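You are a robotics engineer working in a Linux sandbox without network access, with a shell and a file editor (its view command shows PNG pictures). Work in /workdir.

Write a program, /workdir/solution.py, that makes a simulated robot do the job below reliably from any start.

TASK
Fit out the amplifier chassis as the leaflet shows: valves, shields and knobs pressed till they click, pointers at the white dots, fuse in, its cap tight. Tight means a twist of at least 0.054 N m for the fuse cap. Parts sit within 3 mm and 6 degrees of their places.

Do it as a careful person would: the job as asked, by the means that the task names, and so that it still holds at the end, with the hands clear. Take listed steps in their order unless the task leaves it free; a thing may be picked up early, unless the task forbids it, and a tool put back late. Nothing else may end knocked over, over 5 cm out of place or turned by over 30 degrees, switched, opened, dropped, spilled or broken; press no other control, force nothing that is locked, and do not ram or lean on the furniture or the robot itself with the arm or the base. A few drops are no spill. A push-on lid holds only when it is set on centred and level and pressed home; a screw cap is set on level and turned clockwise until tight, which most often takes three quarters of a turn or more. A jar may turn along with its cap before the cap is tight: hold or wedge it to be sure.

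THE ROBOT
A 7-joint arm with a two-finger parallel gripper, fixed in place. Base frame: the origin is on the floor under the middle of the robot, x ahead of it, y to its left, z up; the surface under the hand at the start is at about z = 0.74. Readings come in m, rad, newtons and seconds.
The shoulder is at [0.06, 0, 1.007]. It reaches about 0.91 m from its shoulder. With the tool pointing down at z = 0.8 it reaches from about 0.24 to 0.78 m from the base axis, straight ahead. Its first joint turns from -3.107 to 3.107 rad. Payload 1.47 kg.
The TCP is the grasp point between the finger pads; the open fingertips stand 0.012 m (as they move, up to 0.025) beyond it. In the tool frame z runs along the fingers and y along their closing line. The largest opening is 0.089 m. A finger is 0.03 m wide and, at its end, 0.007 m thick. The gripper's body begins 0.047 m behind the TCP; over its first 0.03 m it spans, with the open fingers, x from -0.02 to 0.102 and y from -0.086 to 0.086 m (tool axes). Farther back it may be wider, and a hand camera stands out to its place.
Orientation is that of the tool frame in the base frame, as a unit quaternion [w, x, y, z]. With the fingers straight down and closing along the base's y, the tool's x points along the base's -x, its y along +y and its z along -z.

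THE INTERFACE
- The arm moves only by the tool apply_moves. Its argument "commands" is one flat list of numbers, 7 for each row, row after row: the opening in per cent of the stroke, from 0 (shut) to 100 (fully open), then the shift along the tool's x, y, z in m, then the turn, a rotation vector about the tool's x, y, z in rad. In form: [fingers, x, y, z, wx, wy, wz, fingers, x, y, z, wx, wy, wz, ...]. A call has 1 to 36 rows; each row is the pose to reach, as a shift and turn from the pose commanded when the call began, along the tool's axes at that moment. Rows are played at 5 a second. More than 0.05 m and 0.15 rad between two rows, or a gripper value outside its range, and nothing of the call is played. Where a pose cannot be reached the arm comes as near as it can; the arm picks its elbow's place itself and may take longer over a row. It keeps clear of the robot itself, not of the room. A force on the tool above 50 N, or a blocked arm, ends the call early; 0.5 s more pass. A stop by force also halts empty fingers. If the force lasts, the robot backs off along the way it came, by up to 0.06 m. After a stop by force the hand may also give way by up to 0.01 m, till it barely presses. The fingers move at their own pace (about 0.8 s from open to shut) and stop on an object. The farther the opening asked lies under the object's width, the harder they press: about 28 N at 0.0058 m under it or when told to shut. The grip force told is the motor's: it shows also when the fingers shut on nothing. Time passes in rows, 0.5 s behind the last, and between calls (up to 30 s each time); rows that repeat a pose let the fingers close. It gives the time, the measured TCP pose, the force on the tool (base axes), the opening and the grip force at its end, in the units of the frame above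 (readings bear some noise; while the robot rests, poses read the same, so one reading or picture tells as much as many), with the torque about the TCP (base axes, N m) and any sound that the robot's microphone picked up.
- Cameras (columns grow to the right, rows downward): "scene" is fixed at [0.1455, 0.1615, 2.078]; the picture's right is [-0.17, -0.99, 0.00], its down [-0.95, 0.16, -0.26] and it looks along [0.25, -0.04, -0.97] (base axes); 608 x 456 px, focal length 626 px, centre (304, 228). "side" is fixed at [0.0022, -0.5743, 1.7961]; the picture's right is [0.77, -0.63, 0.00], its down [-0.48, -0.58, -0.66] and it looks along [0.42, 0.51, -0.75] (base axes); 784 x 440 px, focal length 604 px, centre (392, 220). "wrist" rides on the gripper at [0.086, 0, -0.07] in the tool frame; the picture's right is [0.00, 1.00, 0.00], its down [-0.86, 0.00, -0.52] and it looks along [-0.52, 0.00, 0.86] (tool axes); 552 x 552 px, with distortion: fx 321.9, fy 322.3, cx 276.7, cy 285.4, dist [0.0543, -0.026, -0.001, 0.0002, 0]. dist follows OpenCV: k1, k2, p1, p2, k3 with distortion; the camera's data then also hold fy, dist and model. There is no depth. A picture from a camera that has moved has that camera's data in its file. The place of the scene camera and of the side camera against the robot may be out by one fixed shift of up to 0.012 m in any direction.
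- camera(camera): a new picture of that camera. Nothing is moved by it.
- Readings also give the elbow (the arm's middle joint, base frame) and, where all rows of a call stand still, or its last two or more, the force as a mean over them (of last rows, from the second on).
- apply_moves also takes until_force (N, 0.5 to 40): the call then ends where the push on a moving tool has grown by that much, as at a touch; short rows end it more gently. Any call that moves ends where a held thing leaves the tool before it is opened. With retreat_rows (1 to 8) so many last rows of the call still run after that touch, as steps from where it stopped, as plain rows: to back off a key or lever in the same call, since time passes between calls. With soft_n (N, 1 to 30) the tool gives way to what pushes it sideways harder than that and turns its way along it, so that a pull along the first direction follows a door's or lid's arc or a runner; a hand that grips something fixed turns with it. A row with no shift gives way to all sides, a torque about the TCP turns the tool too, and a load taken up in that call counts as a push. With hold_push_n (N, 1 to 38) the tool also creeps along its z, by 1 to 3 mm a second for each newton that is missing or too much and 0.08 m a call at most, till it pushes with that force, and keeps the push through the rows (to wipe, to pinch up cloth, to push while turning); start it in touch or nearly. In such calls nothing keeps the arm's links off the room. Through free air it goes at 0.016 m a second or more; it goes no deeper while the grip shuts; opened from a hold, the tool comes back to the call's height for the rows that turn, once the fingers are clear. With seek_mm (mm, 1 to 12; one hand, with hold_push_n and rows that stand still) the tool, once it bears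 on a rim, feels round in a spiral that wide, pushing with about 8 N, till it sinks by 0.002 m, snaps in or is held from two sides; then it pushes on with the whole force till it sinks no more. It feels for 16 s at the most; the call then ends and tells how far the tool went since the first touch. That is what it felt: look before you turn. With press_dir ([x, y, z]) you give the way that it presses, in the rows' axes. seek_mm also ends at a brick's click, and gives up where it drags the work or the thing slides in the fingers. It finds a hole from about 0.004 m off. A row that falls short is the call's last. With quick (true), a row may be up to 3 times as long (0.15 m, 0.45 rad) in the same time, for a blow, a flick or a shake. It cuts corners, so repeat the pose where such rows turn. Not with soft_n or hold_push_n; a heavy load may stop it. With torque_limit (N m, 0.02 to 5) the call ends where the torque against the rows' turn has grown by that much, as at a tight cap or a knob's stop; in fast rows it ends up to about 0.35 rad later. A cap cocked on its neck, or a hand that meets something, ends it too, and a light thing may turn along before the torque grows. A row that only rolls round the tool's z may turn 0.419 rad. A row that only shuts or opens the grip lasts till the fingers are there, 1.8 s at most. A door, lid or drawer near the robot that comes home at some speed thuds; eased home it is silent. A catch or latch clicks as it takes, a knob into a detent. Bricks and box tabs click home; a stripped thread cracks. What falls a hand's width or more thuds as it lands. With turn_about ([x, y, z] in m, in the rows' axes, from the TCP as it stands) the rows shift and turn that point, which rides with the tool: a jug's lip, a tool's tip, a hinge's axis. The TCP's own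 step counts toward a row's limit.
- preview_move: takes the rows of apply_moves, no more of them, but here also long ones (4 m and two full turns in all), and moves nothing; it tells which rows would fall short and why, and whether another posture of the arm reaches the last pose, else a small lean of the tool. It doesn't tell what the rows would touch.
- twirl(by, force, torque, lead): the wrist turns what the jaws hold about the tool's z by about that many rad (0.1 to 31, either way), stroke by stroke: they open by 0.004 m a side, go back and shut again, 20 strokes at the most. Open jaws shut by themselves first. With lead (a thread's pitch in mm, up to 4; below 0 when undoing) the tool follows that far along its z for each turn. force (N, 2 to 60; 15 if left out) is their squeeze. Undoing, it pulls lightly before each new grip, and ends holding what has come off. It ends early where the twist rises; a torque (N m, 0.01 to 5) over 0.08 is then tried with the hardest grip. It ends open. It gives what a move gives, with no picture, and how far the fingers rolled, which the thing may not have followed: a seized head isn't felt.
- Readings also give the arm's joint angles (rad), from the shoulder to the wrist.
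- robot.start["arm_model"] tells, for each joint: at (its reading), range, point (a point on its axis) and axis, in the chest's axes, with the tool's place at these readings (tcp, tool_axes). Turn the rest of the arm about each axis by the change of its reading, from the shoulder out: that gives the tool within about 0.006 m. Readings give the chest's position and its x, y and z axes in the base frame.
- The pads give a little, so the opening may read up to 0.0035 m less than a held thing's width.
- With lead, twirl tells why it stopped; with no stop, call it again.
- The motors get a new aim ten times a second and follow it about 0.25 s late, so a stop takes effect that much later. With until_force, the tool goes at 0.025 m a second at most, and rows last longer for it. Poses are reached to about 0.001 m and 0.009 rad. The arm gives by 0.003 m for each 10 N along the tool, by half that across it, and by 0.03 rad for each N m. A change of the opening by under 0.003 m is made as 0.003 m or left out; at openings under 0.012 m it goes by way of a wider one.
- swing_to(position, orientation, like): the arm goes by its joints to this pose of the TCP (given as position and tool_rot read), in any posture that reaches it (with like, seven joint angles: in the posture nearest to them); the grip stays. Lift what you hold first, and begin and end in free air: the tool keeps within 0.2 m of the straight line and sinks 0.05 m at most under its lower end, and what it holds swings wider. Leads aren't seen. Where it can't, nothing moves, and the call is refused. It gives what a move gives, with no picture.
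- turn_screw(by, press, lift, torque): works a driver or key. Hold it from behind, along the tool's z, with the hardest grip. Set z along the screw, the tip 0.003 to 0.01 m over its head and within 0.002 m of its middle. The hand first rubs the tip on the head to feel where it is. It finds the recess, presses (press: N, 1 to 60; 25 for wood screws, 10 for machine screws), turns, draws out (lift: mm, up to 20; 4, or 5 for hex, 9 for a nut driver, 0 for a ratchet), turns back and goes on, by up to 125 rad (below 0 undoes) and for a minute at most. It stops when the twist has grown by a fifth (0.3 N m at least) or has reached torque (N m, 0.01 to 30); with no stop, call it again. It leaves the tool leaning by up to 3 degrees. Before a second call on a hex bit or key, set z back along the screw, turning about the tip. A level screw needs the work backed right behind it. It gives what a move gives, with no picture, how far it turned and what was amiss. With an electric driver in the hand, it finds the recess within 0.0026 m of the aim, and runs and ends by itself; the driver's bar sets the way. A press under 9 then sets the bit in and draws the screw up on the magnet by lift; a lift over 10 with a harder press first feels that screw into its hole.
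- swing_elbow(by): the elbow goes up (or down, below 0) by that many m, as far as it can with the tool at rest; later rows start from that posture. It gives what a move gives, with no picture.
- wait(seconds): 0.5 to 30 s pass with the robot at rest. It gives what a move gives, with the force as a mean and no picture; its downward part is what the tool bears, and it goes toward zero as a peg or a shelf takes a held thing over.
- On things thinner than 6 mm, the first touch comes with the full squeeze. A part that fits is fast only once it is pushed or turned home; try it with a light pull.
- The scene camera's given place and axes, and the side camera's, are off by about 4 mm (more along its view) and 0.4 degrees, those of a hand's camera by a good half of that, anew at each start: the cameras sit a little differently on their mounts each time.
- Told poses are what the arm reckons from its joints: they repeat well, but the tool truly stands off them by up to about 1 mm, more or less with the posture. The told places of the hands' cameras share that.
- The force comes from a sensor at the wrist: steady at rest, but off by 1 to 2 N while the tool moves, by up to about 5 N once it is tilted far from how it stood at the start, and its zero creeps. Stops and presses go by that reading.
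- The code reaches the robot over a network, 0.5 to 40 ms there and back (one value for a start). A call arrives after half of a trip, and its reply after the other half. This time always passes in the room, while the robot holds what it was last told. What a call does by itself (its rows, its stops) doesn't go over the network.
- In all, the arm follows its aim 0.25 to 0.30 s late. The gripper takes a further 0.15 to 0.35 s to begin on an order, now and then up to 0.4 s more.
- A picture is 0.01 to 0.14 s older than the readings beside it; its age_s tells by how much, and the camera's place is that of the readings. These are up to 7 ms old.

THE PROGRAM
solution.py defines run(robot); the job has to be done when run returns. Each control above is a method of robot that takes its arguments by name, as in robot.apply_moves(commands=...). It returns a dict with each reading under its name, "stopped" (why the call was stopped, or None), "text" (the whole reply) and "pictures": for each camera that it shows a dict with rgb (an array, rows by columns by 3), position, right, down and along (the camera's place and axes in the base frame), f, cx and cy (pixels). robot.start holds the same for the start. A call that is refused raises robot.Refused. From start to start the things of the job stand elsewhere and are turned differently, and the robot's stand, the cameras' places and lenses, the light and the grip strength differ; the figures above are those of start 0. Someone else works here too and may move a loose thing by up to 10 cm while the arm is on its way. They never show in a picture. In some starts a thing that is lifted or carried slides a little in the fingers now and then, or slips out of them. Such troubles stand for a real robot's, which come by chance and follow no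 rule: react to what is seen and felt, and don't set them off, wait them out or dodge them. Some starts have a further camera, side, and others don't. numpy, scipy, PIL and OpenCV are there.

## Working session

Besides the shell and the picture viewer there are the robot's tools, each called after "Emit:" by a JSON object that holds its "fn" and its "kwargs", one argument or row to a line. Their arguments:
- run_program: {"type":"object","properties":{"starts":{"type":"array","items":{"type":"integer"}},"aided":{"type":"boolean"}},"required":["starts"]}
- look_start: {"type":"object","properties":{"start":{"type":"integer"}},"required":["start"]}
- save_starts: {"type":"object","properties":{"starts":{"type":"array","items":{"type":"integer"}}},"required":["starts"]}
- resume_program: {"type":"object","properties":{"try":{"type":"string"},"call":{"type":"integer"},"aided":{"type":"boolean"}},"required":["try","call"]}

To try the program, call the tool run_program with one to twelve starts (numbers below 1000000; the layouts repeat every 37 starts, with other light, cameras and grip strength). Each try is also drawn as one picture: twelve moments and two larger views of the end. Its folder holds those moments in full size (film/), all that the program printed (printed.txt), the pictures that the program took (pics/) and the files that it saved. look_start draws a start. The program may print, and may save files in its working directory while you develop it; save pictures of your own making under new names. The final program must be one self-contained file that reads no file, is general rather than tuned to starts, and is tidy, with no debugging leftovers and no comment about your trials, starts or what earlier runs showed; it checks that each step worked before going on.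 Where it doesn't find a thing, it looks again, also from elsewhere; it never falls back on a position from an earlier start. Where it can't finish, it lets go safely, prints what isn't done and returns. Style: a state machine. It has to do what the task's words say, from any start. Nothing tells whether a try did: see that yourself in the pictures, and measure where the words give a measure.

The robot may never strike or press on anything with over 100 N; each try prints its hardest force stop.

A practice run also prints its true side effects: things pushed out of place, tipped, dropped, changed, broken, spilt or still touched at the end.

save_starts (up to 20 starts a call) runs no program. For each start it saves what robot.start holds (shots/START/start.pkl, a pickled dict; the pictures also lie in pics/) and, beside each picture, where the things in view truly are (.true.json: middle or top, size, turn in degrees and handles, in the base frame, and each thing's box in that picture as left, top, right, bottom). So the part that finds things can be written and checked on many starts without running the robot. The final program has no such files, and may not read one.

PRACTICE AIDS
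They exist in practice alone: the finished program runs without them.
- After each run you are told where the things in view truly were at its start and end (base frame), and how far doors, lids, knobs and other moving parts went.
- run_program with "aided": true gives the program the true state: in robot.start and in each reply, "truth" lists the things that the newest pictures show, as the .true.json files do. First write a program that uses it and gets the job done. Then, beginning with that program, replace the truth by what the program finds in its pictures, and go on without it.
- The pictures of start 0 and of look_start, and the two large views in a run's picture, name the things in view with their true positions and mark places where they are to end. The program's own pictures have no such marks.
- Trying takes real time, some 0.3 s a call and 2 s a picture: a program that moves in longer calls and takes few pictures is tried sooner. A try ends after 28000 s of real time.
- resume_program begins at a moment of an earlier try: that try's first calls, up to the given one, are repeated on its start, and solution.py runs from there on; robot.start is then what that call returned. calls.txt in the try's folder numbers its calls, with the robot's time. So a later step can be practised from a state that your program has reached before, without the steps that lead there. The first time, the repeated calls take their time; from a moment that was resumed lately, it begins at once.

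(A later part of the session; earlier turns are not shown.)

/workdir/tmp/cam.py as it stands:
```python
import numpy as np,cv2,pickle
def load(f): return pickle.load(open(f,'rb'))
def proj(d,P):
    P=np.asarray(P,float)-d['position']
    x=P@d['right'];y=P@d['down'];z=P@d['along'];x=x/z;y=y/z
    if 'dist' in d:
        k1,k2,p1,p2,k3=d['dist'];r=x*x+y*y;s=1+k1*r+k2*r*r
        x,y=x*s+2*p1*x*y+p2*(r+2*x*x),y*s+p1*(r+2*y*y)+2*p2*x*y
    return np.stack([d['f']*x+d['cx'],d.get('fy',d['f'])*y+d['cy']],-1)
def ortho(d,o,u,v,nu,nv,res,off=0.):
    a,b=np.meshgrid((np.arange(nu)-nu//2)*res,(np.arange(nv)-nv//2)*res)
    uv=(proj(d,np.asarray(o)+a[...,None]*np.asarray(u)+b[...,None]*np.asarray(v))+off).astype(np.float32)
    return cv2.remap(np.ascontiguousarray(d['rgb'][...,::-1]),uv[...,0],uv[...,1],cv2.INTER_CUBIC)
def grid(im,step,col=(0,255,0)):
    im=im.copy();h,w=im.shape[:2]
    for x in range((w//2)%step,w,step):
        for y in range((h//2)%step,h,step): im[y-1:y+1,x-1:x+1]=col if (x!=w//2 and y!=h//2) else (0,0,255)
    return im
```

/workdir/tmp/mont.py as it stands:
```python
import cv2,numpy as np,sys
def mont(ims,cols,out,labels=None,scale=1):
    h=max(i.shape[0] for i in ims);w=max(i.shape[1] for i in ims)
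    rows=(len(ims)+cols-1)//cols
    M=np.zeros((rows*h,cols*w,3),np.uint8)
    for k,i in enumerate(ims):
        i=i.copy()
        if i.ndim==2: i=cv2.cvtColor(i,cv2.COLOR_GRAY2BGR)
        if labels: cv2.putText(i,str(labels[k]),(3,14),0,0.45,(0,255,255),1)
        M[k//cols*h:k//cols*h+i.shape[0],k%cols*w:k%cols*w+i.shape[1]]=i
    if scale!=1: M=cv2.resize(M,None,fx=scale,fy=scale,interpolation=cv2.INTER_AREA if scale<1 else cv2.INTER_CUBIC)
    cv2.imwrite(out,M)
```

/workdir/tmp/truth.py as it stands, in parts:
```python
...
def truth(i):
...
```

Emit:
{"fn": "run_program", "kwargs": {
  "starts": [1,2,8,9,14,17,21,24,25,26,30,35],
  "aided": true
}}

```text
start 1: the program crashed; ended at 14 s after 18 calls; force stops 0; side effects: none; picture: runs/009_start1/film.png
truly, at the start (base frame, m): amplifier chassis middle [0.353, 0.417, 0.796], turned -46.0 degrees; amplifier fuse middle [0.465, 0.192, 0.761], turned -41.0 degrees; small valve middle [0.267, 0.596, 0.75], turned -61.0 degrees; small valve middle [0.112, 0.616, 0.784], turned -41.0 degrees; small valve middle [0.189, 0.525, 0.751], turned 49.0 degrees; valve shield middle [0.549, 0.287, 0.787], turned -41.0 degrees; valve shield middle [0.601, 0.241, 0.787], turned -41.0 degrees; black output valve middle [0.154, 0.665, 0.795], turned -41.0 degrees; black output valve middle [0.07, 0.566, 0.795], turned -41.0 degrees; brown rectifier valve middle [0.165, 0.57, 0.792], turned -41.0 degrees; red knob middle [0.558, 0.192, 0.766], turned 9.0 degrees; cream knob middle [0.483, 0.286, 0.751], turned 38.0 degrees; fuse cap middle [0.497, 0.093, 0.751], turned 70.0 degrees; fittings block middle [0.532, 0.216, 0.748], turned -41.0 degrees
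truly, at the end (base frame, m): amplifier chassis middle [0.353, 0.417, 0.796], turned -46.0 degrees; amplifier fuse middle [0.465, 0.192, 0.761], turned -41.0 degrees; small valve middle [0.267, 0.596, 0.75], turned -61.0 degrees; small valve middle [0.112, 0.616, 0.784], turned -41.0 degrees; small valve middle [0.189, 0.525, 0.751], turned 49.0 degrees; valve shield middle [0.549, 0.287, 0.787], turned -41.0 degrees; valve shield middle [0.601, 0.241, 0.787], turned -41.0 degrees; black output valve middle [0.154, 0.665, 0.795], turned -41.0 degrees; black output valve middle [0.07, 0.566, 0.795], turned -41.0 degrees; brown rectifier valve middle [0.165, 0.57, 0.792], turned -41.0 degrees; red knob middle [0.558, 0.192, 0.766], turned 9.0 degrees; cream knob middle [0.483, 0.286, 0.751], turned 38.0 degrees; fuse cap middle [0.497, 0.093, 0.751], turned 70.0 degrees; valve block middle [0.139, 0.593, 0.751], turned -41.0 degrees; amplifier leaflet middle [0.623, 0.576, 0.873], turned -54.0 degrees
Traceback (most recent call last):
  File "solution.py", line 108, in run
    for k,(roll,back) in enumerate(((2.4,0.06),(0.8,0),(-1.3,0.04))): close(c,roll*sg,back,f'p{j}_{k}')
                                                                      ~~~~~^^^^^^^^^^^^^^^^^^^^^^^^^^^^
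  File "solution.py", line 99, in close
    to([*p,z],roll,pitch);a.pic(tag)
    ~~^^^^^^^^^^^^^^^^^^^
  File "solution.py", line 83, in to
    for k in range(0,len(P),20): a.rows(P[k:k+20])
                                 ~~~~~~^^^^^^^^^^^
  File "solution.py", line 22, in rows
    o=s.take(s.r.apply_moves(commands=c,**kw))
             ~~~~~~~~~~~~~~~^^^^^^^^^^^^^^^^^
Refused: row 1 steps farther than a row can; nothing moved

start 2: the program ran to its end; ended at 50 s after 55 calls; force stops 0; side effects: none; picture: runs/009_start2/film.png
truly, at the start (base frame, m): amplifier chassis middle [0.431, 0.113, 0.796], turned 169.0 degrees; amplifier fuse middle [0.403, -0.09, 0.761], turned -90.0 degrees; small valve middle [0.543, 0.359, 0.784], turned -93.0 degrees; small valve middle [0.482, 0.433, 0.784], turned -93.0 degrees; small valve middle [0.413, 0.367, 0.784], turned -93.0 degrees; valve shield middle [0.596, -0.081, 0.754], turned -38.0 degrees; valve shield middle [0.59, -0.14, 0.763], turned 0.0 degrees; black output valve middle [0.547, 0.429, 0.795], turned -93.0 degrees; black output valve middle [0.369, 0.494, 0.755], turned 106.0 degrees; brown rectifier valve middle [0.478, 0.363, 0.792], turned -93.0 degrees; red knob middle [0.465, -0.16, 0.766], turned -40.0 degrees; cream knob middle [0.472, -0.059, 0.766], turned 23.0 degrees; fuse cap middle [0.288, -0.148, 0.751], turned 138.0 degrees; fittings block middle [0.465, -0.125, 0.748], turned -90.0 degrees
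truly, at the end (base frame, m): amplifier chassis middle [0.431, 0.113, 0.796], turned 169.0 degrees; amplifier fuse middle [0.403, -0.09, 0.761], turned -90.0 degrees; small valve middle [0.543, 0.359, 0.784], turned -93.0 degrees; small valve middle [0.482, 0.433, 0.784], turned -93.0 degrees; small valve middle [0.413, 0.367, 0.784], turned -93.0 degrees; valve shield middle [0.596, -0.081, 0.754], turned -38.0 degrees; valve shield middle [0.59, -0.14, 0.763], turned 0.0 degrees; black output valve middle [0.547, 0.429, 0.795], turned -93.0 degrees; black output valve middle [0.369, 0.494, 0.755], turned 106.0 degrees; brown rectifier valve middle [0.478, 0.363, 0.792], turned -93.0 degrees; red knob middle [0.465, -0.16, 0.766], turned -40.0 degrees; cream knob middle [0.472, -0.059, 0.766], turned 23.0 degrees; fuse cap middle [0.288, -0.148, 0.751], turned 138.0 degrees; fittings block middle [0.465, -0.125, 0.748], turned -90.0 degrees

start 8: the program ran to its end; ended at 68 s after 53 calls; force stops 0; side effects: none; picture: runs/009_start8/film.png
truly, at the start (base frame, m): amplifier chassis middle [0.426, 0.438, 0.796], turned -43.0 degrees; amplifier fuse middle [0.566, 0.21, 0.761], turned -42.0 degrees; small valve middle [0.337, 0.69, 0.75], turned 44.0 degrees; small valve middle [0.192, 0.678, 0.784], turned -46.0 degrees; small valve middle [0.193, 0.583, 0.784], turned -46.0 degrees; valve shield middle [0.613, 0.314, 0.77], turned 138.0 degrees; valve shield middle [0.703, 0.259, 0.787], turned -42.0 degrees; black output valve middle [0.239, 0.723, 0.795], turned -46.0 degrees; black output valve middle [0.111, 0.573, 0.756], turned -135.0 degrees; brown rectifier valve middle [0.24, 0.628, 0.792], turned -46.0 degrees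; red knob middle [0.659, 0.21, 0.766], turned 8.0 degrees; cream knob middle [0.607, 0.256, 0.766], turned -112.0 degrees; fuse cap middle [0.618, 0.164, 0.767], turned -42.0 degrees; valve block middle [0.216, 0.653, 0.751], turned -46.0 degrees
truly, at the end (base frame, m): amplifier chassis middle [0.426, 0.438, 0.796], turned -43.0 degrees; small valve middle [0.337, 0.69, 0.75], turned 44.0 degrees; small valve middle [0.192, 0.678, 0.784], turned -46.0 degrees; small valve middle [0.193, 0.583, 0.784], turned -46.0 degrees; valve shield middle [0.613, 0.314, 0.77], turned 138.0 degrees; valve shield middle [0.703, 0.259, 0.787], turned -42.0 degrees; black output valve middle [0.239, 0.723, 0.795], turned -46.0 degrees; black output valve middle [0.111, 0.573, 0.756], turned -135.0 degrees; brown rectifier valve middle [0.24, 0.628, 0.792], turned -46.0 degrees; red knob middle [0.659, 0.21, 0.766], turned 8.0 degrees; cream knob middle [0.607, 0.256, 0.766], turned -112.0 degrees; fuse cap middle [0.618, 0.164, 0.767], turned -42.0 degrees; valve block middle [0.216, 0.653, 0.751], turned -46.0 degrees

start 9: the program ran to its end; ended at 47 s after 51 calls; force stops 0; side effects: none; picture: runs/009_start9/film.png
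truly, at the start (base frame, m): amplifier chassis middle [0.469, 0.399, 0.796], turned -136.0 degrees; amplifier fuse middle [0.566, 0.212, 0.761], turned -43.0 degrees; small valve middle [0.281, 0.67, 0.784], turned -43.0 degrees; small valve middle [0.185, 0.67, 0.784], turned -43.0 degrees; small valve middle [0.192, 0.575, 0.784], turned -43.0 degrees; valve shield middle [0.618, 0.362, 0.754], turned 131.0 degrees; valve shield middle [0.704, 0.256, 0.787], turned -43.0 degrees; black output valve middle [0.229, 0.718, 0.795], turned -43.0 degrees; black output valve middle [0.095, 0.584, 0.756], turned -132.0 degrees; brown rectifier valve middle [0.236, 0.622, 0.792], turned -43.0 degrees; red knob middle [0.659, 0.209, 0.766], turned 7.0 degrees; cream knob middle [0.608, 0.257, 0.766], turned -113.0 degrees; fuse cap middle [0.579, 0.089, 0.751], turned -74.0 degrees; valve block middle [0.211, 0.646, 0.751], turned -43.0 degrees
truly, at the end (base frame, m): amplifier chassis middle [0.469, 0.399, 0.796], turned -136.0 degrees; small valve middle [0.281, 0.67, 0.784], turned -43.0 degrees; small valve middle [0.185, 0.67, 0.784], turned -43.0 degrees; small valve middle [0.192, 0.575, 0.784], turned -43.0 degrees; valve shield middle [0.618, 0.362, 0.754], turned 131.0 degrees; valve shield middle [0.704, 0.256, 0.787], turned -43.0 degrees; black output valve middle [0.229, 0.718, 0.795], turned -43.0 degrees; black output valve middle [0.095, 0.584, 0.756], turned -132.0 degrees; brown rectifier valve middle [0.236, 0.622, 0.792], turned -43.0 degrees; red knob middle [0.659, 0.209, 0.766], turned 7.0 degrees; cream knob middle [0.608, 0.257, 0.766], turned -113.0 degrees; fuse cap middle [0.579, 0.089, 0.751], turned -74.0 degrees; valve block middle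 [0.211, 0.646, 0.751], turned -43.0 degrees

start 14: the program ran to its end; ended at 74 s after 57 calls; force stops 0; side effects: none; picture: runs/009_start14/film.png
truly, at the start (base frame, m): amplifier chassis middle [0.429, 0.455, 0.796], turned -135.0 degrees; amplifier fuse middle [0.565, 0.215, 0.761], turned -42.0 degrees; small valve middle [0.381, 0.64, 0.75], turned 48.0 degrees; small valve middle [0.217, 0.653, 0.784], turned -50.0 degrees; small valve middle [0.275, 0.546, 0.751], turned -133.0 degrees; valve shield middle [0.641, 0.488, 0.754], turned 95.0 degrees; valve shield middle [0.701, 0.264, 0.787], turned -42.0 degrees; black output valve middle [0.267, 0.694, 0.795], turned -50.0 degrees; black output valve middle [0.167, 0.611, 0.795], turned -50.0 degrees; brown rectifier valve middle [0.262, 0.599, 0.792], turned -50.0 degrees; red knob middle [0.658, 0.215, 0.766], turned 8.0 degrees; cream knob middle [0.606, 0.261, 0.766], turned -112.0 degrees; fuse cap middle [0.635, 0.075, 0.751], turned -105.0 degrees; fittings block middle [0.632, 0.238, 0.748], turned -42.0 degrees
truly, at the end (base frame, m): amplifier chassis middle [0.429, 0.455, 0.796], turned -135.0 degrees; amplifier fuse middle [0.565, 0.215, 0.761], turned -42.0 degrees; small valve middle [0.381, 0.64, 0.75], turned 48.0 degrees; small valve middle [0.217, 0.653, 0.784], turned -50.0 degrees; small valve middle [0.275, 0.546, 0.751], turned -133.0 degrees; valve shield middle [0.641, 0.488, 0.754], turned 95.0 degrees; valve shield middle [0.701, 0.264, 0.787], turned -42.0 degrees; black output valve middle [0.267, 0.694, 0.795], turned -50.0 degrees; black output valve middle [0.167, 0.611, 0.795], turned -50.0 degrees; brown rectifier valve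 middle [0.262, 0.599, 0.792], turned -50.0 degrees; red knob middle [0.658, 0.215, 0.766], turned 8.0 degrees; cream knob middle [0.606, 0.261, 0.766], turned -112.0 degrees; fuse cap middle [0.635, 0.075, 0.751], turned -105.0 degrees; fittings block middle [0.632, 0.238, 0.748], turned -42.0 degrees

start 17: the program ran to its end; ended at 60 s after 47 calls; force stops 0; side effects: none; picture: runs/009_start17/film.png
truly, at the start (base frame, m): amplifier chassis middle [0.485, 0.0, 0.796], turned -90.0 degrees; amplifier fuse middle [0.424, -0.27, 0.761], turned -81.0 degrees; small valve middle [0.592, 0.216, 0.751], turned -16.0 degrees; small valve middle [0.467, 0.323, 0.784], turned -91.0 degrees; small valve middle [0.391, 0.202, 0.751], turned 159.0 degrees; valve shield middle [0.525, -0.202, 0.764], turned 99.0 degrees; valve shield middle [0.56, -0.319, 0.787], turned -81.0 degrees; black output valve middle [0.648, 0.282, 0.755], turned -96.0 degrees; black output valve middle [0.402, 0.324, 0.795], turned -91.0 degrees; brown rectifier valve middle [0.466, 0.253, 0.792], turned -91.0 degrees; red knob middle [0.496, -0.329, 0.766], turned -31.0 degrees; cream knob middle [0.485, -0.26, 0.766], turned -151.0 degrees; fuse cap middle [0.382, -0.346, 0.751], turned -159.0 degrees; fittings block middle [0.491, -0.295, 0.748], turned -81.0 degrees
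truly, at the end (base frame, m): amplifier chassis middle [0.485, 0.0, 0.796], turned -90.0 degrees; amplifier fuse middle [0.424, -0.27, 0.761], turned -81.0 degrees; small valve middle [0.592, 0.216, 0.751], turned -16.0 degrees; small valve middle [0.467, 0.323, 0.784], turned -91.0 degrees; small valve middle [0.391, 0.202, 0.751], turned 159.0 degrees; valve shield middle [0.525, -0.202, 0.764], turned 99.0 degrees; valve shield middle [0.56, -0.319, 0.787], turned -81.0 degrees; black output valve middle [0.648, 0.282, 0.755], turned -96.0 degrees; black output valve middle [0.402, 0.324, 0.795], turned -91.0 degrees; brown rectifier valve middle [0.466, 0.253, 0.792], turned -91.0 degrees; red knob middle [0.496, -0.329, 0.766], turned -31.0 degrees; cream knob middle [0.485, -0.26, 0.766], turned -151.0 degrees; fuse cap middle [0.382, -0.346, 0.751], turned -159.0 degrees; fittings block middle [0.491, -0.295, 0.748], turned -81.0 degrees; amplifier leaflet middle [0.768, -0.056, 0.873], turned -74.0 degrees

start 21: the program ran to its end; ended at 49 s after 55 calls; force stops 0; side effects: none; picture: runs/009_start21/film.png
truly, at the start (base frame, m): amplifier chassis middle [0.369, 0.441, 0.796], turned -155.0 degrees; amplifier fuse middle [0.49, 0.222, 0.761], turned -45.0 degrees; small valve middle [0.26, 0.681, 0.784], turned -49.0 degrees; small valve middle [0.165, 0.692, 0.784], turned -49.0 degrees; small valve middle [0.205, 0.565, 0.751], turned -152.0 degrees; valve shield middle [0.569, 0.346, 0.77], turned 149.0 degrees; valve shield middle [0.629, 0.262, 0.787], turned -45.0 degrees; black output valve middle [0.214, 0.734, 0.795], turned -49.0 degrees; black output valve middle [0.116, 0.649, 0.795], turned -49.0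 degrees; brown rectifier valve middle [0.211, 0.639, 0.792], turned -49.0 degrees; red knob middle [0.583, 0.216, 0.766], turned 5.0 degrees; cream knob middle [0.493, 0.361, 0.75], turned 116.0 degrees; fuse cap middle [0.551, 0.115, 0.751], turned 10.0 degrees
truly, at the end (base frame, m): amplifier chassis middle [0.369, 0.441, 0.796], turned -155.0 degrees; amplifier fuse middle [0.49, 0.222, 0.761], turned -45.0 degrees; small valve middle [0.26, 0.681, 0.784], turned -49.0 degrees; small valve middle [0.165, 0.692, 0.784], turned -49.0 degrees; small valve middle [0.205, 0.565, 0.751], turned -152.0 degrees; valve shield middle [0.569, 0.346, 0.77], turned 149.0 degrees; valve shield middle [0.629, 0.262, 0.787], turned -45.0 degrees; black output valve middle [0.214, 0.734, 0.795], turned -49.0 degrees; black output valve middle [0.116, 0.649, 0.795], turned -49.0 degrees; brown rectifier valve middle [0.211, 0.639, 0.792], turned -49.0 degrees; red knob middle [0.583, 0.216, 0.766], turned 5.0 degrees; cream knob middle [0.493, 0.361, 0.75], turned 116.0 degrees; fuse cap middle [0.551, 0.115, 0.751], turned 10.0 degrees; valve block middle [0.188, 0.665, 0.751], turned -49.0 degrees; amplifier leaflet middle [0.58, 0.68, 0.873], turned -39.0 degrees

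start 24: the program ran to its end; ended at 52 s after 61 calls; force stops 0; side effects: none; picture: runs/009_start24/film.png
truly, at the start (base frame, m): amplifier chassis middle [0.378, 0.378, 0.796], turned -45.0 degrees; small valve middle [0.301, 0.594, 0.75], turned 18.0 degrees; small valve middle [0.145, 0.583, 0.784], turned -45.0 degrees; small valve middle [0.186, 0.435, 0.75], turned -37.0 degrees; valve shield middle [0.526, 0.274, 0.754], turned 132.0 degrees; valve shield middle [0.629, 0.191, 0.787], turned -45.0 degrees; black output valve middle [0.191, 0.629, 0.795], turned -45.0 degrees; black output valve middle [0.068, 0.483, 0.755], turned -127.0 degrees; brown rectifier valve middle [0.194, 0.534, 0.792], turned -45.0 degrees; red knob middle [0.583, 0.145, 0.766], turned 5.0 degrees; cream knob middle [0.534, 0.195, 0.766], turned -115.0 degrees; fuse cap middle [0.535, 0.031, 0.751], turned 113.0 degrees; valve block middle [0.169, 0.559, 0.751], turned -45.0 degrees
truly, at the end (base frame, m): amplifier chassis middle [0.378, 0.378, 0.796], turned -45.0 degrees; small valve middle [0.301, 0.594, 0.75], turned 18.0 degrees; small valve middle [0.145, 0.583, 0.784], turned -45.0 degrees; small valve middle [0.186, 0.435, 0.75], turned -37.0 degrees; valve shield middle [0.526, 0.274, 0.754], turned 132.0 degrees; valve shield middle [0.629, 0.191, 0.787], turned -45.0 degrees; black output valve middle [0.191, 0.629, 0.795], turned -45.0 degrees; black output valve middle [0.068, 0.483, 0.755], turned -127.0 degrees; brown rectifier valve middle [0.194, 0.534, 0.792], turned -45.0 degrees; red knob middle [0.583, 0.145, 0.766], turned 5.0 degrees; cream knob middle [0.534, 0.195, 0.766], turned -115.0 degrees; fuse cap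 middle [0.535, 0.031, 0.751], turned 113.0 degrees; valve block middle [0.169, 0.559, 0.751], turned -45.0 degrees

start 25: the program ran to its end; ended at 48 s after 55 calls; force stops 0; side effects: none; picture: runs/009_start25/film.png
truly, at the start (base frame, m): amplifier chassis middle [0.324, 0.463, 0.796], turned -46.0 degrees; small valve middle [0.158, 0.695, 0.784], turned -48.0 degrees; small valve middle [0.063, 0.704, 0.784], turned -48.0 degrees; small valve middle [0.072, 0.534, 0.75], turned -71.0 degrees; valve shield middle [0.518, 0.305, 0.787], turned -48.0 degrees; valve shield middle [0.564, 0.253, 0.787], turned -48.0 degrees; black output valve middle [0.111, 0.747, 0.795], turned -48.0 degrees; black output valve middle [-0.035, 0.564, 0.755], turned 131.0 degrees; brown rectifier valve middle [0.109, 0.652, 0.792], turned -48.0 degrees; red knob middle [0.516, 0.209, 0.766], turned 2.0 degrees; cream knob middle [0.425, 0.32, 0.751], turned -115.0 degrees; fuse cap middle [0.387, 0.08, 0.751], turned -54.0 degrees; valve block middle [0.086, 0.678, 0.751], turned -48.0 degrees
truly, at the end (base frame, m): amplifier chassis middle [0.324, 0.463, 0.796], turned -46.0 degrees; small valve middle [0.158, 0.695, 0.784], turned -48.0 degrees; small valve middle [0.063, 0.704, 0.784], turned -48.0 degrees; small valve middle [0.072, 0.534, 0.75], turned -71.0 degrees; valve shield middle [0.518, 0.305, 0.787], turned -48.0 degrees; valve shield middle [0.564, 0.253, 0.787], turned -48.0 degrees; black output valve middle [0.111, 0.747, 0.795], turned -48.0 degrees; black output valve middle [-0.035, 0.564, 0.755], turned 131.0 degrees; brown rectifier valve middle [0.109, 0.652, 0.792], turned -48.0 degrees; red knob middle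 [0.516, 0.209, 0.766], turned 2.0 degrees; cream knob middle [0.425, 0.32, 0.751], turned -115.0 degrees; fuse cap middle [0.387, 0.08, 0.751], turned -54.0 degrees; valve block middle [0.086, 0.678, 0.751], turned -48.0 degrees

start 26: the program ran to its end; ended at 72 s after 57 calls; force stops 0; side effects: none; picture: runs/009_start26/film.png
truly, at the start (base frame, m): amplifier chassis middle [0.378, 0.449, 0.796], turned -45.0 degrees; amplifier fuse middle [0.49, 0.222, 0.761], turned -45.0 degrees; small valve middle [0.286, 0.623, 0.751], turned 48.0 degrees; small valve middle [0.154, 0.683, 0.784], turned -44.0 degrees; small valve middle [0.21, 0.574, 0.75], turned 136.0 degrees; valve shield middle [0.58, 0.311, 0.787], turned -45.0 degrees; valve shield middle [0.629, 0.262, 0.787], turned -45.0 degrees; black output valve middle [0.2, 0.73, 0.795], turned -44.0 degrees; black output valve middle [0.109, 0.637, 0.795], turned -44.0 degrees; brown rectifier valve middle [0.204, 0.635, 0.792], turned -44.0 degrees; red knob middle [0.583, 0.216, 0.766], turned 5.0 degrees; cream knob middle [0.515, 0.316, 0.75], turned -175.0 degrees; fuse cap middle [0.567, 0.081, 0.751], turned 44.0 degrees; fittings block middle [0.559, 0.241, 0.748], turned -45.0 degrees
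truly, at the end (base frame, m): amplifier chassis middle [0.378, 0.449, 0.796], turned -45.0 degrees; amplifier fuse middle [0.49, 0.222, 0.761], turned -45.0 degrees; small valve middle [0.286, 0.623, 0.751], turned 48.0 degrees; small valve middle [0.154, 0.683, 0.784], turned -44.0 degrees; small valve middle [0.21, 0.574, 0.75], turned 136.0 degrees; valve shield middle [0.58, 0.311, 0.787], turned -45.0 degrees; valve shield middle [0.629, 0.262, 0.787], turned -45.0 degrees; black output valve middle [0.2, 0.73, 0.795], turned -44.0 degrees; black output valve middle [0.109, 0.637, 0.795], turned -44.0 degrees; brown rectifier valve middle [0.204, 0.635, 0.792], turned -44.0 degrees; red knob middle [0.583, 0.216, 0.766], turned 5.0 degrees; cream knob middle [0.515, 0.316, 0.75], turned -175.0 degrees; fuse cap middle [0.567, 0.081, 0.751], turned 44.0 degrees; fittings block middle [0.559, 0.241, 0.748], turned -45.0 degrees

start 30: the program ran to its end; ended at 74 s after 57 calls; force stops 0; side effects: none; picture: runs/009_start30/film.png
truly, at the start (base frame, m): amplifier chassis middle [0.226, 0.496, 0.796], turned 43.0 degrees; amplifier fuse middle [0.402, 0.267, 0.761], turned -45.0 degrees; small valve middle [0.218, 0.739, 0.751], turned -141.0 degrees; small valve middle [0.05, 0.679, 0.784], turned -44.0 degrees; small valve middle [0.055, 0.584, 0.784], turned -44.0 degrees; valve shield middle [0.466, 0.51, 0.754], turned 89.0 degrees; valve shield middle [0.542, 0.307, 0.787], turned -45.0 degrees; black output valve middle [0.096, 0.726, 0.795], turned -44.0 degrees; black output valve middle [-0.028, 0.524, 0.756], turned -62.0 degrees; brown rectifier valve middle [0.1, 0.63, 0.792], turned -44.0 degrees; red knob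 middle [0.496, 0.261, 0.766], turned 5.0 degrees; cream knob middle [0.439, 0.372, 0.75], turned 11.0 degrees; fuse cap middle [0.431, 0.188, 0.767], turned -60.0 degrees; valve block middle [0.075, 0.655, 0.751], turned -44.0 degrees
truly, at the end (base frame, m): amplifier chassis middle [0.226, 0.496, 0.796], turned 43.0 degrees; small valve middle [0.218, 0.739, 0.751], turned -141.0 degrees; small valve middle [0.05, 0.679, 0.784], turned -44.0 degrees; small valve middle [0.055, 0.584, 0.784], turned -44.0 degrees; valve shield middle [0.466, 0.51, 0.754], turned 89.0 degrees; valve shield middle [0.542, 0.307, 0.787], turned -45.0 degrees; black output valve middle [0.096, 0.726, 0.795], turned -44.0 degrees; black output valve middle [-0.028, 0.524, 0.756], turned -62.0 degrees; brown rectifier valve middle [0.1, 0.63, 0.792], turned -44.0 degrees; red knob middle [0.496, 0.261, 0.766], turned 5.0 degrees; cream knob middle [0.439, 0.372, 0.75], turned 11.0 degrees; fuse cap middle [0.431, 0.188, 0.767], turned -60.0 degrees; valve block middle [0.075, 0.655, 0.751], turned -44.0 degrees

start 35: the program ran to its end; ended at 64 s after 47 calls; force stops 0; side effects: none; picture: runs/009_start35/film.png
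truly, at the start (base frame, m): amplifier chassis middle [0.412, 0.461, 0.796], turned 64.0 degrees; amplifier fuse middle [0.575, 0.21, 0.761], turned -38.0 degrees; small valve middle [0.344, 0.74, 0.751], turned -132.0 degrees; small valve middle [0.209, 0.653, 0.784], turned -44.0 degrees; small valve middle [0.215, 0.558, 0.784], turned -44.0 degrees; valve shield middle [0.654, 0.31, 0.787], turned -38.0 degrees; valve shield middle [0.708, 0.266, 0.787], turned -38.0 degrees; black output valve middle [0.254, 0.7, 0.795], turned -44.0 degrees; black output valve middle [0.164, 0.606, 0.795], turned -44.0 degrees; brown rectifier valve middle [0.259, 0.605, 0.792], turned -44.0 degrees; red knob middle [0.668, 0.215, 0.766], turned 12.0 degrees; cream knob middle [0.612, 0.351, 0.751], turned 20.0 degrees; fuse cap middle [0.63, 0.167, 0.767], turned -38.0 degrees
truly, at the end (base frame, m): amplifier chassis middle [0.412, 0.461, 0.796], turned 64.0 degrees; small valve middle [0.344, 0.74, 0.751], turned -132.0 degrees; small valve middle [0.209, 0.653, 0.784], turned -44.0 degrees; small valve middle [0.215, 0.558, 0.784], turned -44.0 degrees; valve shield middle [0.654, 0.31, 0.787], turned -38.0 degrees; valve shield middle [0.708, 0.266, 0.787], turned -38.0 degrees; black output valve middle [0.254, 0.7, 0.795], turned -44.0 degrees; black output valve middle [0.164, 0.606, 0.795], turned -44.0 degrees; brown rectifier valve middle [0.259, 0.605, 0.792], turned -44.0 degrees; red knob middle [0.668, 0.215, 0.766], turned 12.0 degrees; cream knob middle [0.612, 0.351, 0.751], turned 20.0 degrees; fuse cap middle [0.63, 0.167, 0.767], turned -38.0 degrees; valve block middle [0.234, 0.629, 0.751], turned -44.0 degrees; amplifier leaflet middle [0.692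, 0.638, 0.873], turned -42.0 degrees
```

```bash
cd /workdir; ls -l --time-style=full-iso runs/009*/log.txt | cut -c25-; grep -c "reach" runs/009*/log.txt; df -h . | tail -1; du -sh runs
```

```text
 1756 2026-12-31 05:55:44.233310954 +0000 runs/009_start1/log.txt
 4215 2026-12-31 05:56:49.558647744 +0000 runs/009_start14/log.txt
 3498 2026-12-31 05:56:38.771763126 +0000 runs/009_start17/log.txt
 4084 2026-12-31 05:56:05.741513025 +0000 runs/009_start2/log.txt
 4004 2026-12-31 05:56:17.350692793 +0000 runs/009_start21/log.txt
 4463 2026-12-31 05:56:39.955162996 +0000 runs/009_start24/log.txt
 4022 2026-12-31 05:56:34.741312800 +0000 runs/009_start25/log.txt
 4211 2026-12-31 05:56:19.109535448 +0000 runs/009_start26/log.txt
 4187 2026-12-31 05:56:20.701312287 +0000 runs/009_start30/log.txt
 3411 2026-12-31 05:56:09.960267374 +0000 runs/009_start35/log.txt
 3900 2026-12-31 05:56:30.641312650 +0000 runs/009_start8/log.txt
 3726 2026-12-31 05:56:17.672512604 +0000 runs/009_start9/log.txt
runs/009_start1/log.txt:4
runs/009_start14/log.txt:0
runs/009_start17/log.txt:0
runs/009_start2/log.txt:0
runs/009_start21/log.txt:0
runs/009_start24/log.txt:0
runs/009_start25/log.txt:0
runs/009_start26/log.txt:0
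runs/009_start30/log.txt:0
runs/009_start35/log.txt:0
runs/009_start8/log.txt:0
runs/009_start9/log.txt:0
/dev/vda        252G  2.4G   79G   3% /
769M	runs
```

```bash
cd /workdir
cut -c1-60,130-420 runs/009_start1/log.txt | tail -5; cd tmp; cat > crops.py <<'E'
from cam import *;from mont import *;from truth import truth
import os
S=[2,8,9,14,17,21,24,25,26,30,35]
def crop(d,c,r=.04,n=150):
    v=np.array(c)-d['position'];v/=np.linalg.norm(v);u=np.cross(v,[0,0,1.]);u/=np.linalg.norm(u)
    return ortho(d,c,u,np.cross(v,u),n,n,2*r/n)
if __name__=='__main__':
  ims=[];L=[]
  for name,r in (('valve shield',.04),('fuse cap',.022),('cream knob',.022)):
    for i in S:
        for j,t in enumerate(truth(i)):
            if t['name']==name and os.path.exists(f'../runs/009_start{i}/v_p{j}_2.pkl'):
                for k in range(3):
                    ims.append(crop(load(f'../runs/009_start{i}/v_p{j}_{k}.pkl'),t['centre'],r));L.append(f"{i} t{t['tilt']}")
  mont(ims,12,'a.png',L)
E
python3 crops.py
```

```text
 t9 p [0.4262 0.4144 1.0582] f [0.1 0.2 0.1] tq [-0.05  0.01[4.538, -1.92]"]
 t10 p [0.358  0.4589 1.058 ] f [0.1 0.1 0. ] tq [-0.03  0.0 can: row 3 (row 3: joint 1 at its end (1 is at the shoulder); short by 0.018 m and 0.035 rad)', "joints allow a turn about the tool's z of: [4.363, -1.745]"]
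 t11 p [0.3533 0.4599 1.058 ] f [ 0.  -0.1  0.3] tq [-0.01  arm can: row 1 (row 1: joint 1 at its end (1 is at the shoulder); short by 0.03 m and 0.052 rad)', "joints allow a turn about the tool's z of: [4.363, -1.745]"]
 t12 p [0.3166 0.4681 1.0597] f [ 0.3 -0.1 -0.3] tq [ 0.    arm can: row 2 (row 2: joint 1 at its end (1 is at the shoulder); short by 0.042 m and 0.087 rad)', "joints allow a turn about the tool's z of: [4.363, -1.745]"]
 t14 p [0.2867 0.4878 1.0252] f [-0.2  0.2  0. ] tq [-0.05 -arm can: row 3 (row 3: joint 1 at its end (1 is at the shoulder); short by 0.026 m and 0.105 rad)', "joints allow a turn about the tool's z of: [4.189, -2.094]"]
```

View /workdir/tmp/a.png

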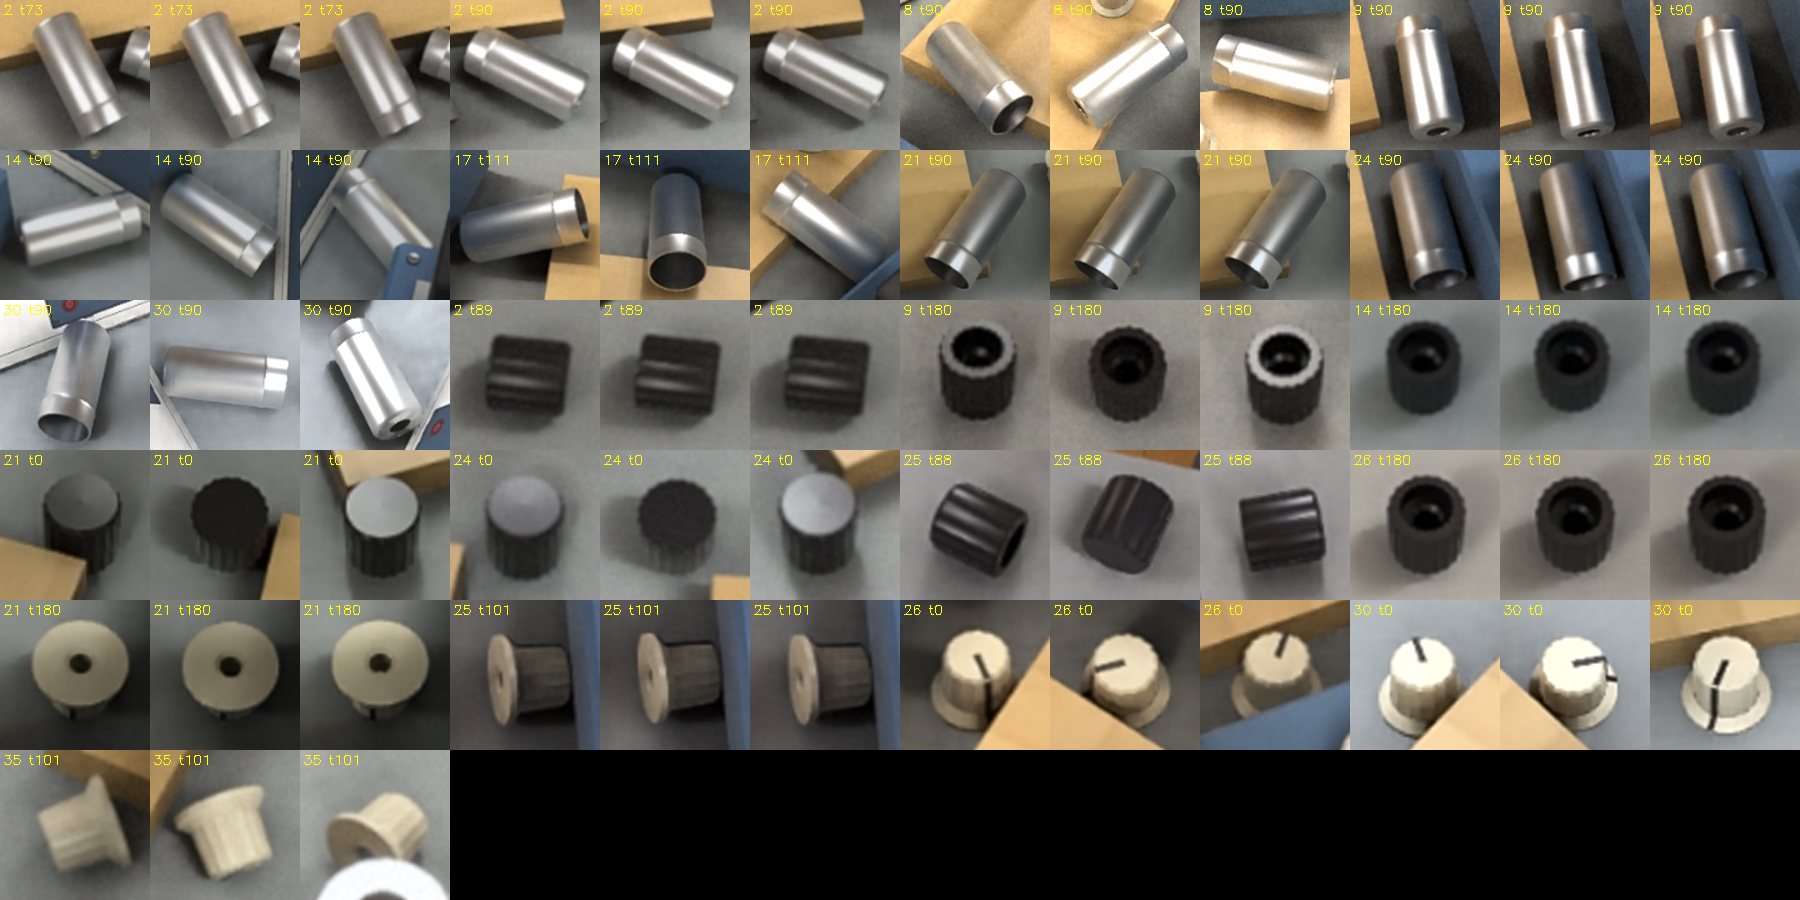

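```bash
cd /workdir; cd tmp; cat > prof.py <<'E'
from crops import *
ims=[];L=[]
def ax(i,j,k,yaw,n=(520,240),res=.0002):
    t=truth(i)[j];d=load(f'../runs/009_start{i}/v_p{j}_{k}.pkl');c=np.array(t['centre']);T=np.radians(t['tilt']);y=np.radians(yaw)
    a=np.array([np.cos(y)*np.sin(T),np.sin(y)*np.sin(T),np.cos(T)]);v=c-d['position'];v/=np.linalg.norm(v);b=np.cross(v,a);b/=np.linalg.norm(b)
    im=ortho(d,c,a,b,*n,res);ims.append(grid(np.uint8(255*(im/255)**.7),25));L.append(f"{i} {t['name']} y{t['yaw']} ob{np.degrees(np.arcsin(v@a)):.0f}")
for i in (8,14,17,26,30):
    for j,t in enumerate(truth(i)):
        if t['tilt']>80 and t['name'] in('small valve','black output valve') and len(ims)<8: ax(i,j,1,t['yaw'])
for i,n in ((8,'brown'),(30,'brown'),(8,'amplifier fuse'),(30,'red')):
    j=[j for j,t in enumerate(truth(i)) if t['name'].startswith(n)][0];ax(i,j,0,0)
mont(ims,3,'a.png',L)
E
python3 prof.py
```

```text
Traceback (most recent call last):
  File "/workdir/tmp/prof.py", line 9, in <module>
    if t['tilt']>80 and t['name'] in('small valve','black output valve') and len(ims)<8: ax(i,j,1,t['yaw'])
                                                                                         ~~^^^^^^^^^^^^^^^^
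  File "/workdir/tmp/prof.py", line 4, in ax
    t=truth(i)[j];d=load(f'../runs/009_start{i}/v_p{j}_{k}.pkl');c=np.array(t['centre']);T=np.radians(t['tilt']);y=np.radians(yaw)
                    ~~~~^^^^^^^^^^^^^^^^^^^^^^^^^^^^^^^^^^^^^^^^
  File "/workdir/tmp/cam.py", line 2, in load
    def load(f): return pickle.load(open(f,'rb'))
                                    ~~~~^^^^^^^^
FileNotFoundError: [Errno 2] No such file or directory: '../runs/009_start17/v_p3_1.pkl'
```

View /workdir/tmp/a.png

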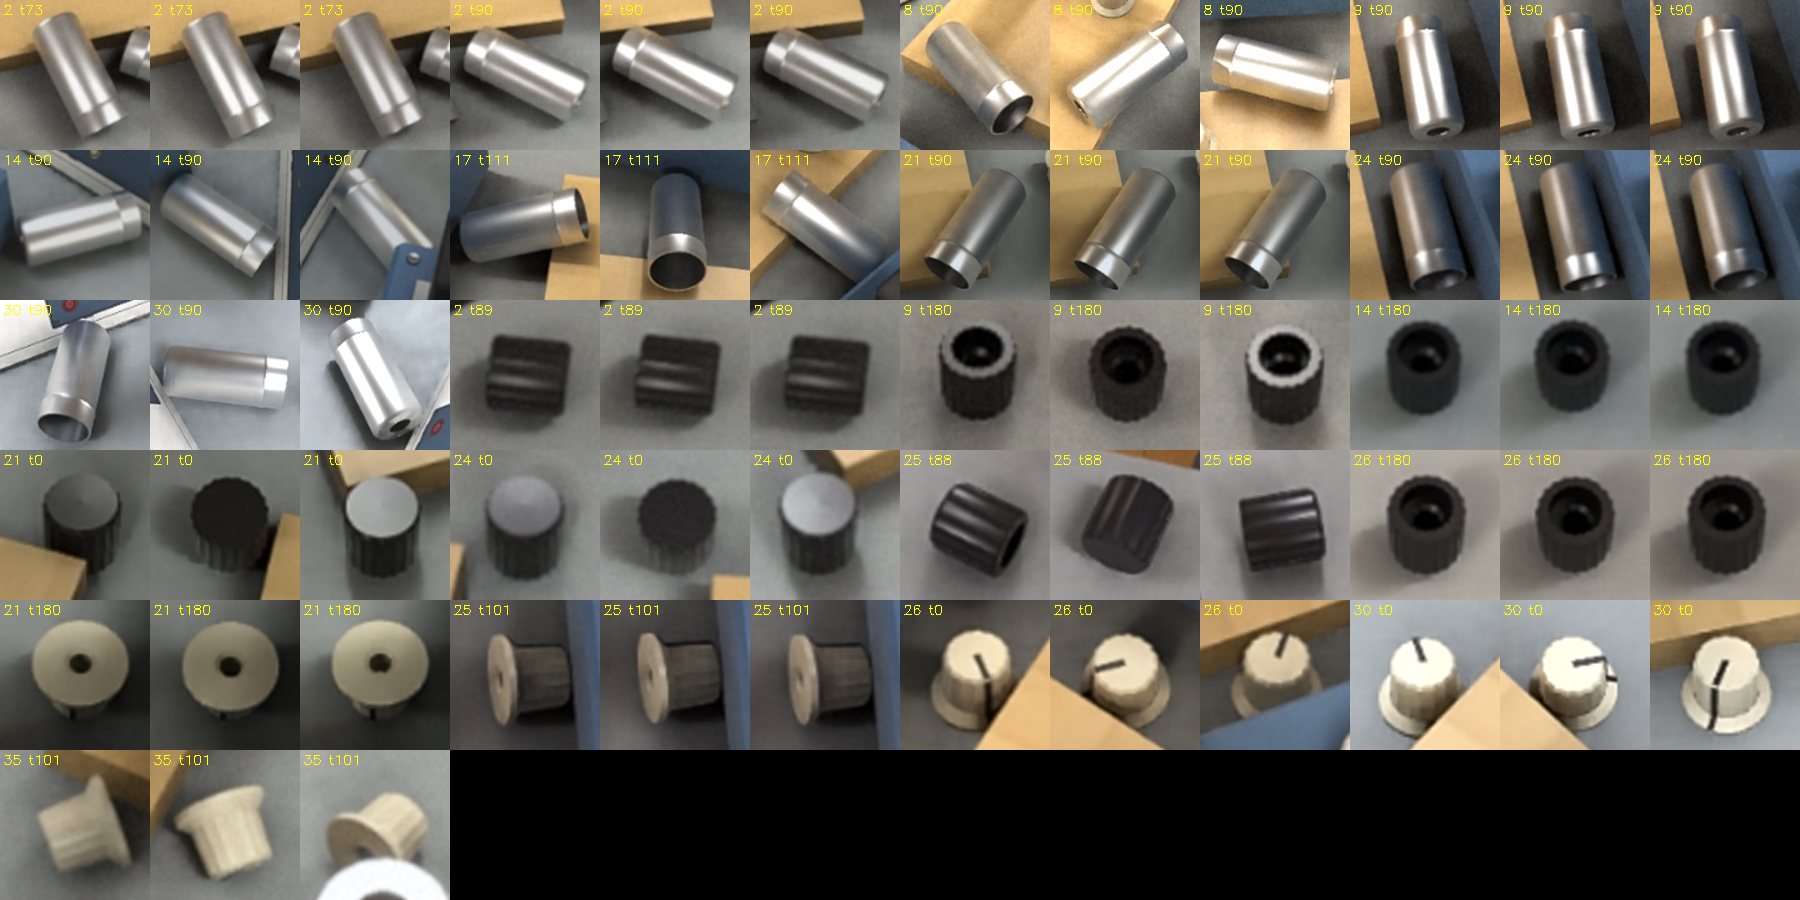

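```bash
cd /workdir/tmp; sed -i 's/(8,14,17,26,30)/(8,14,26,30)/' prof.py; python3 prof.py
```

```text
(no output)
```

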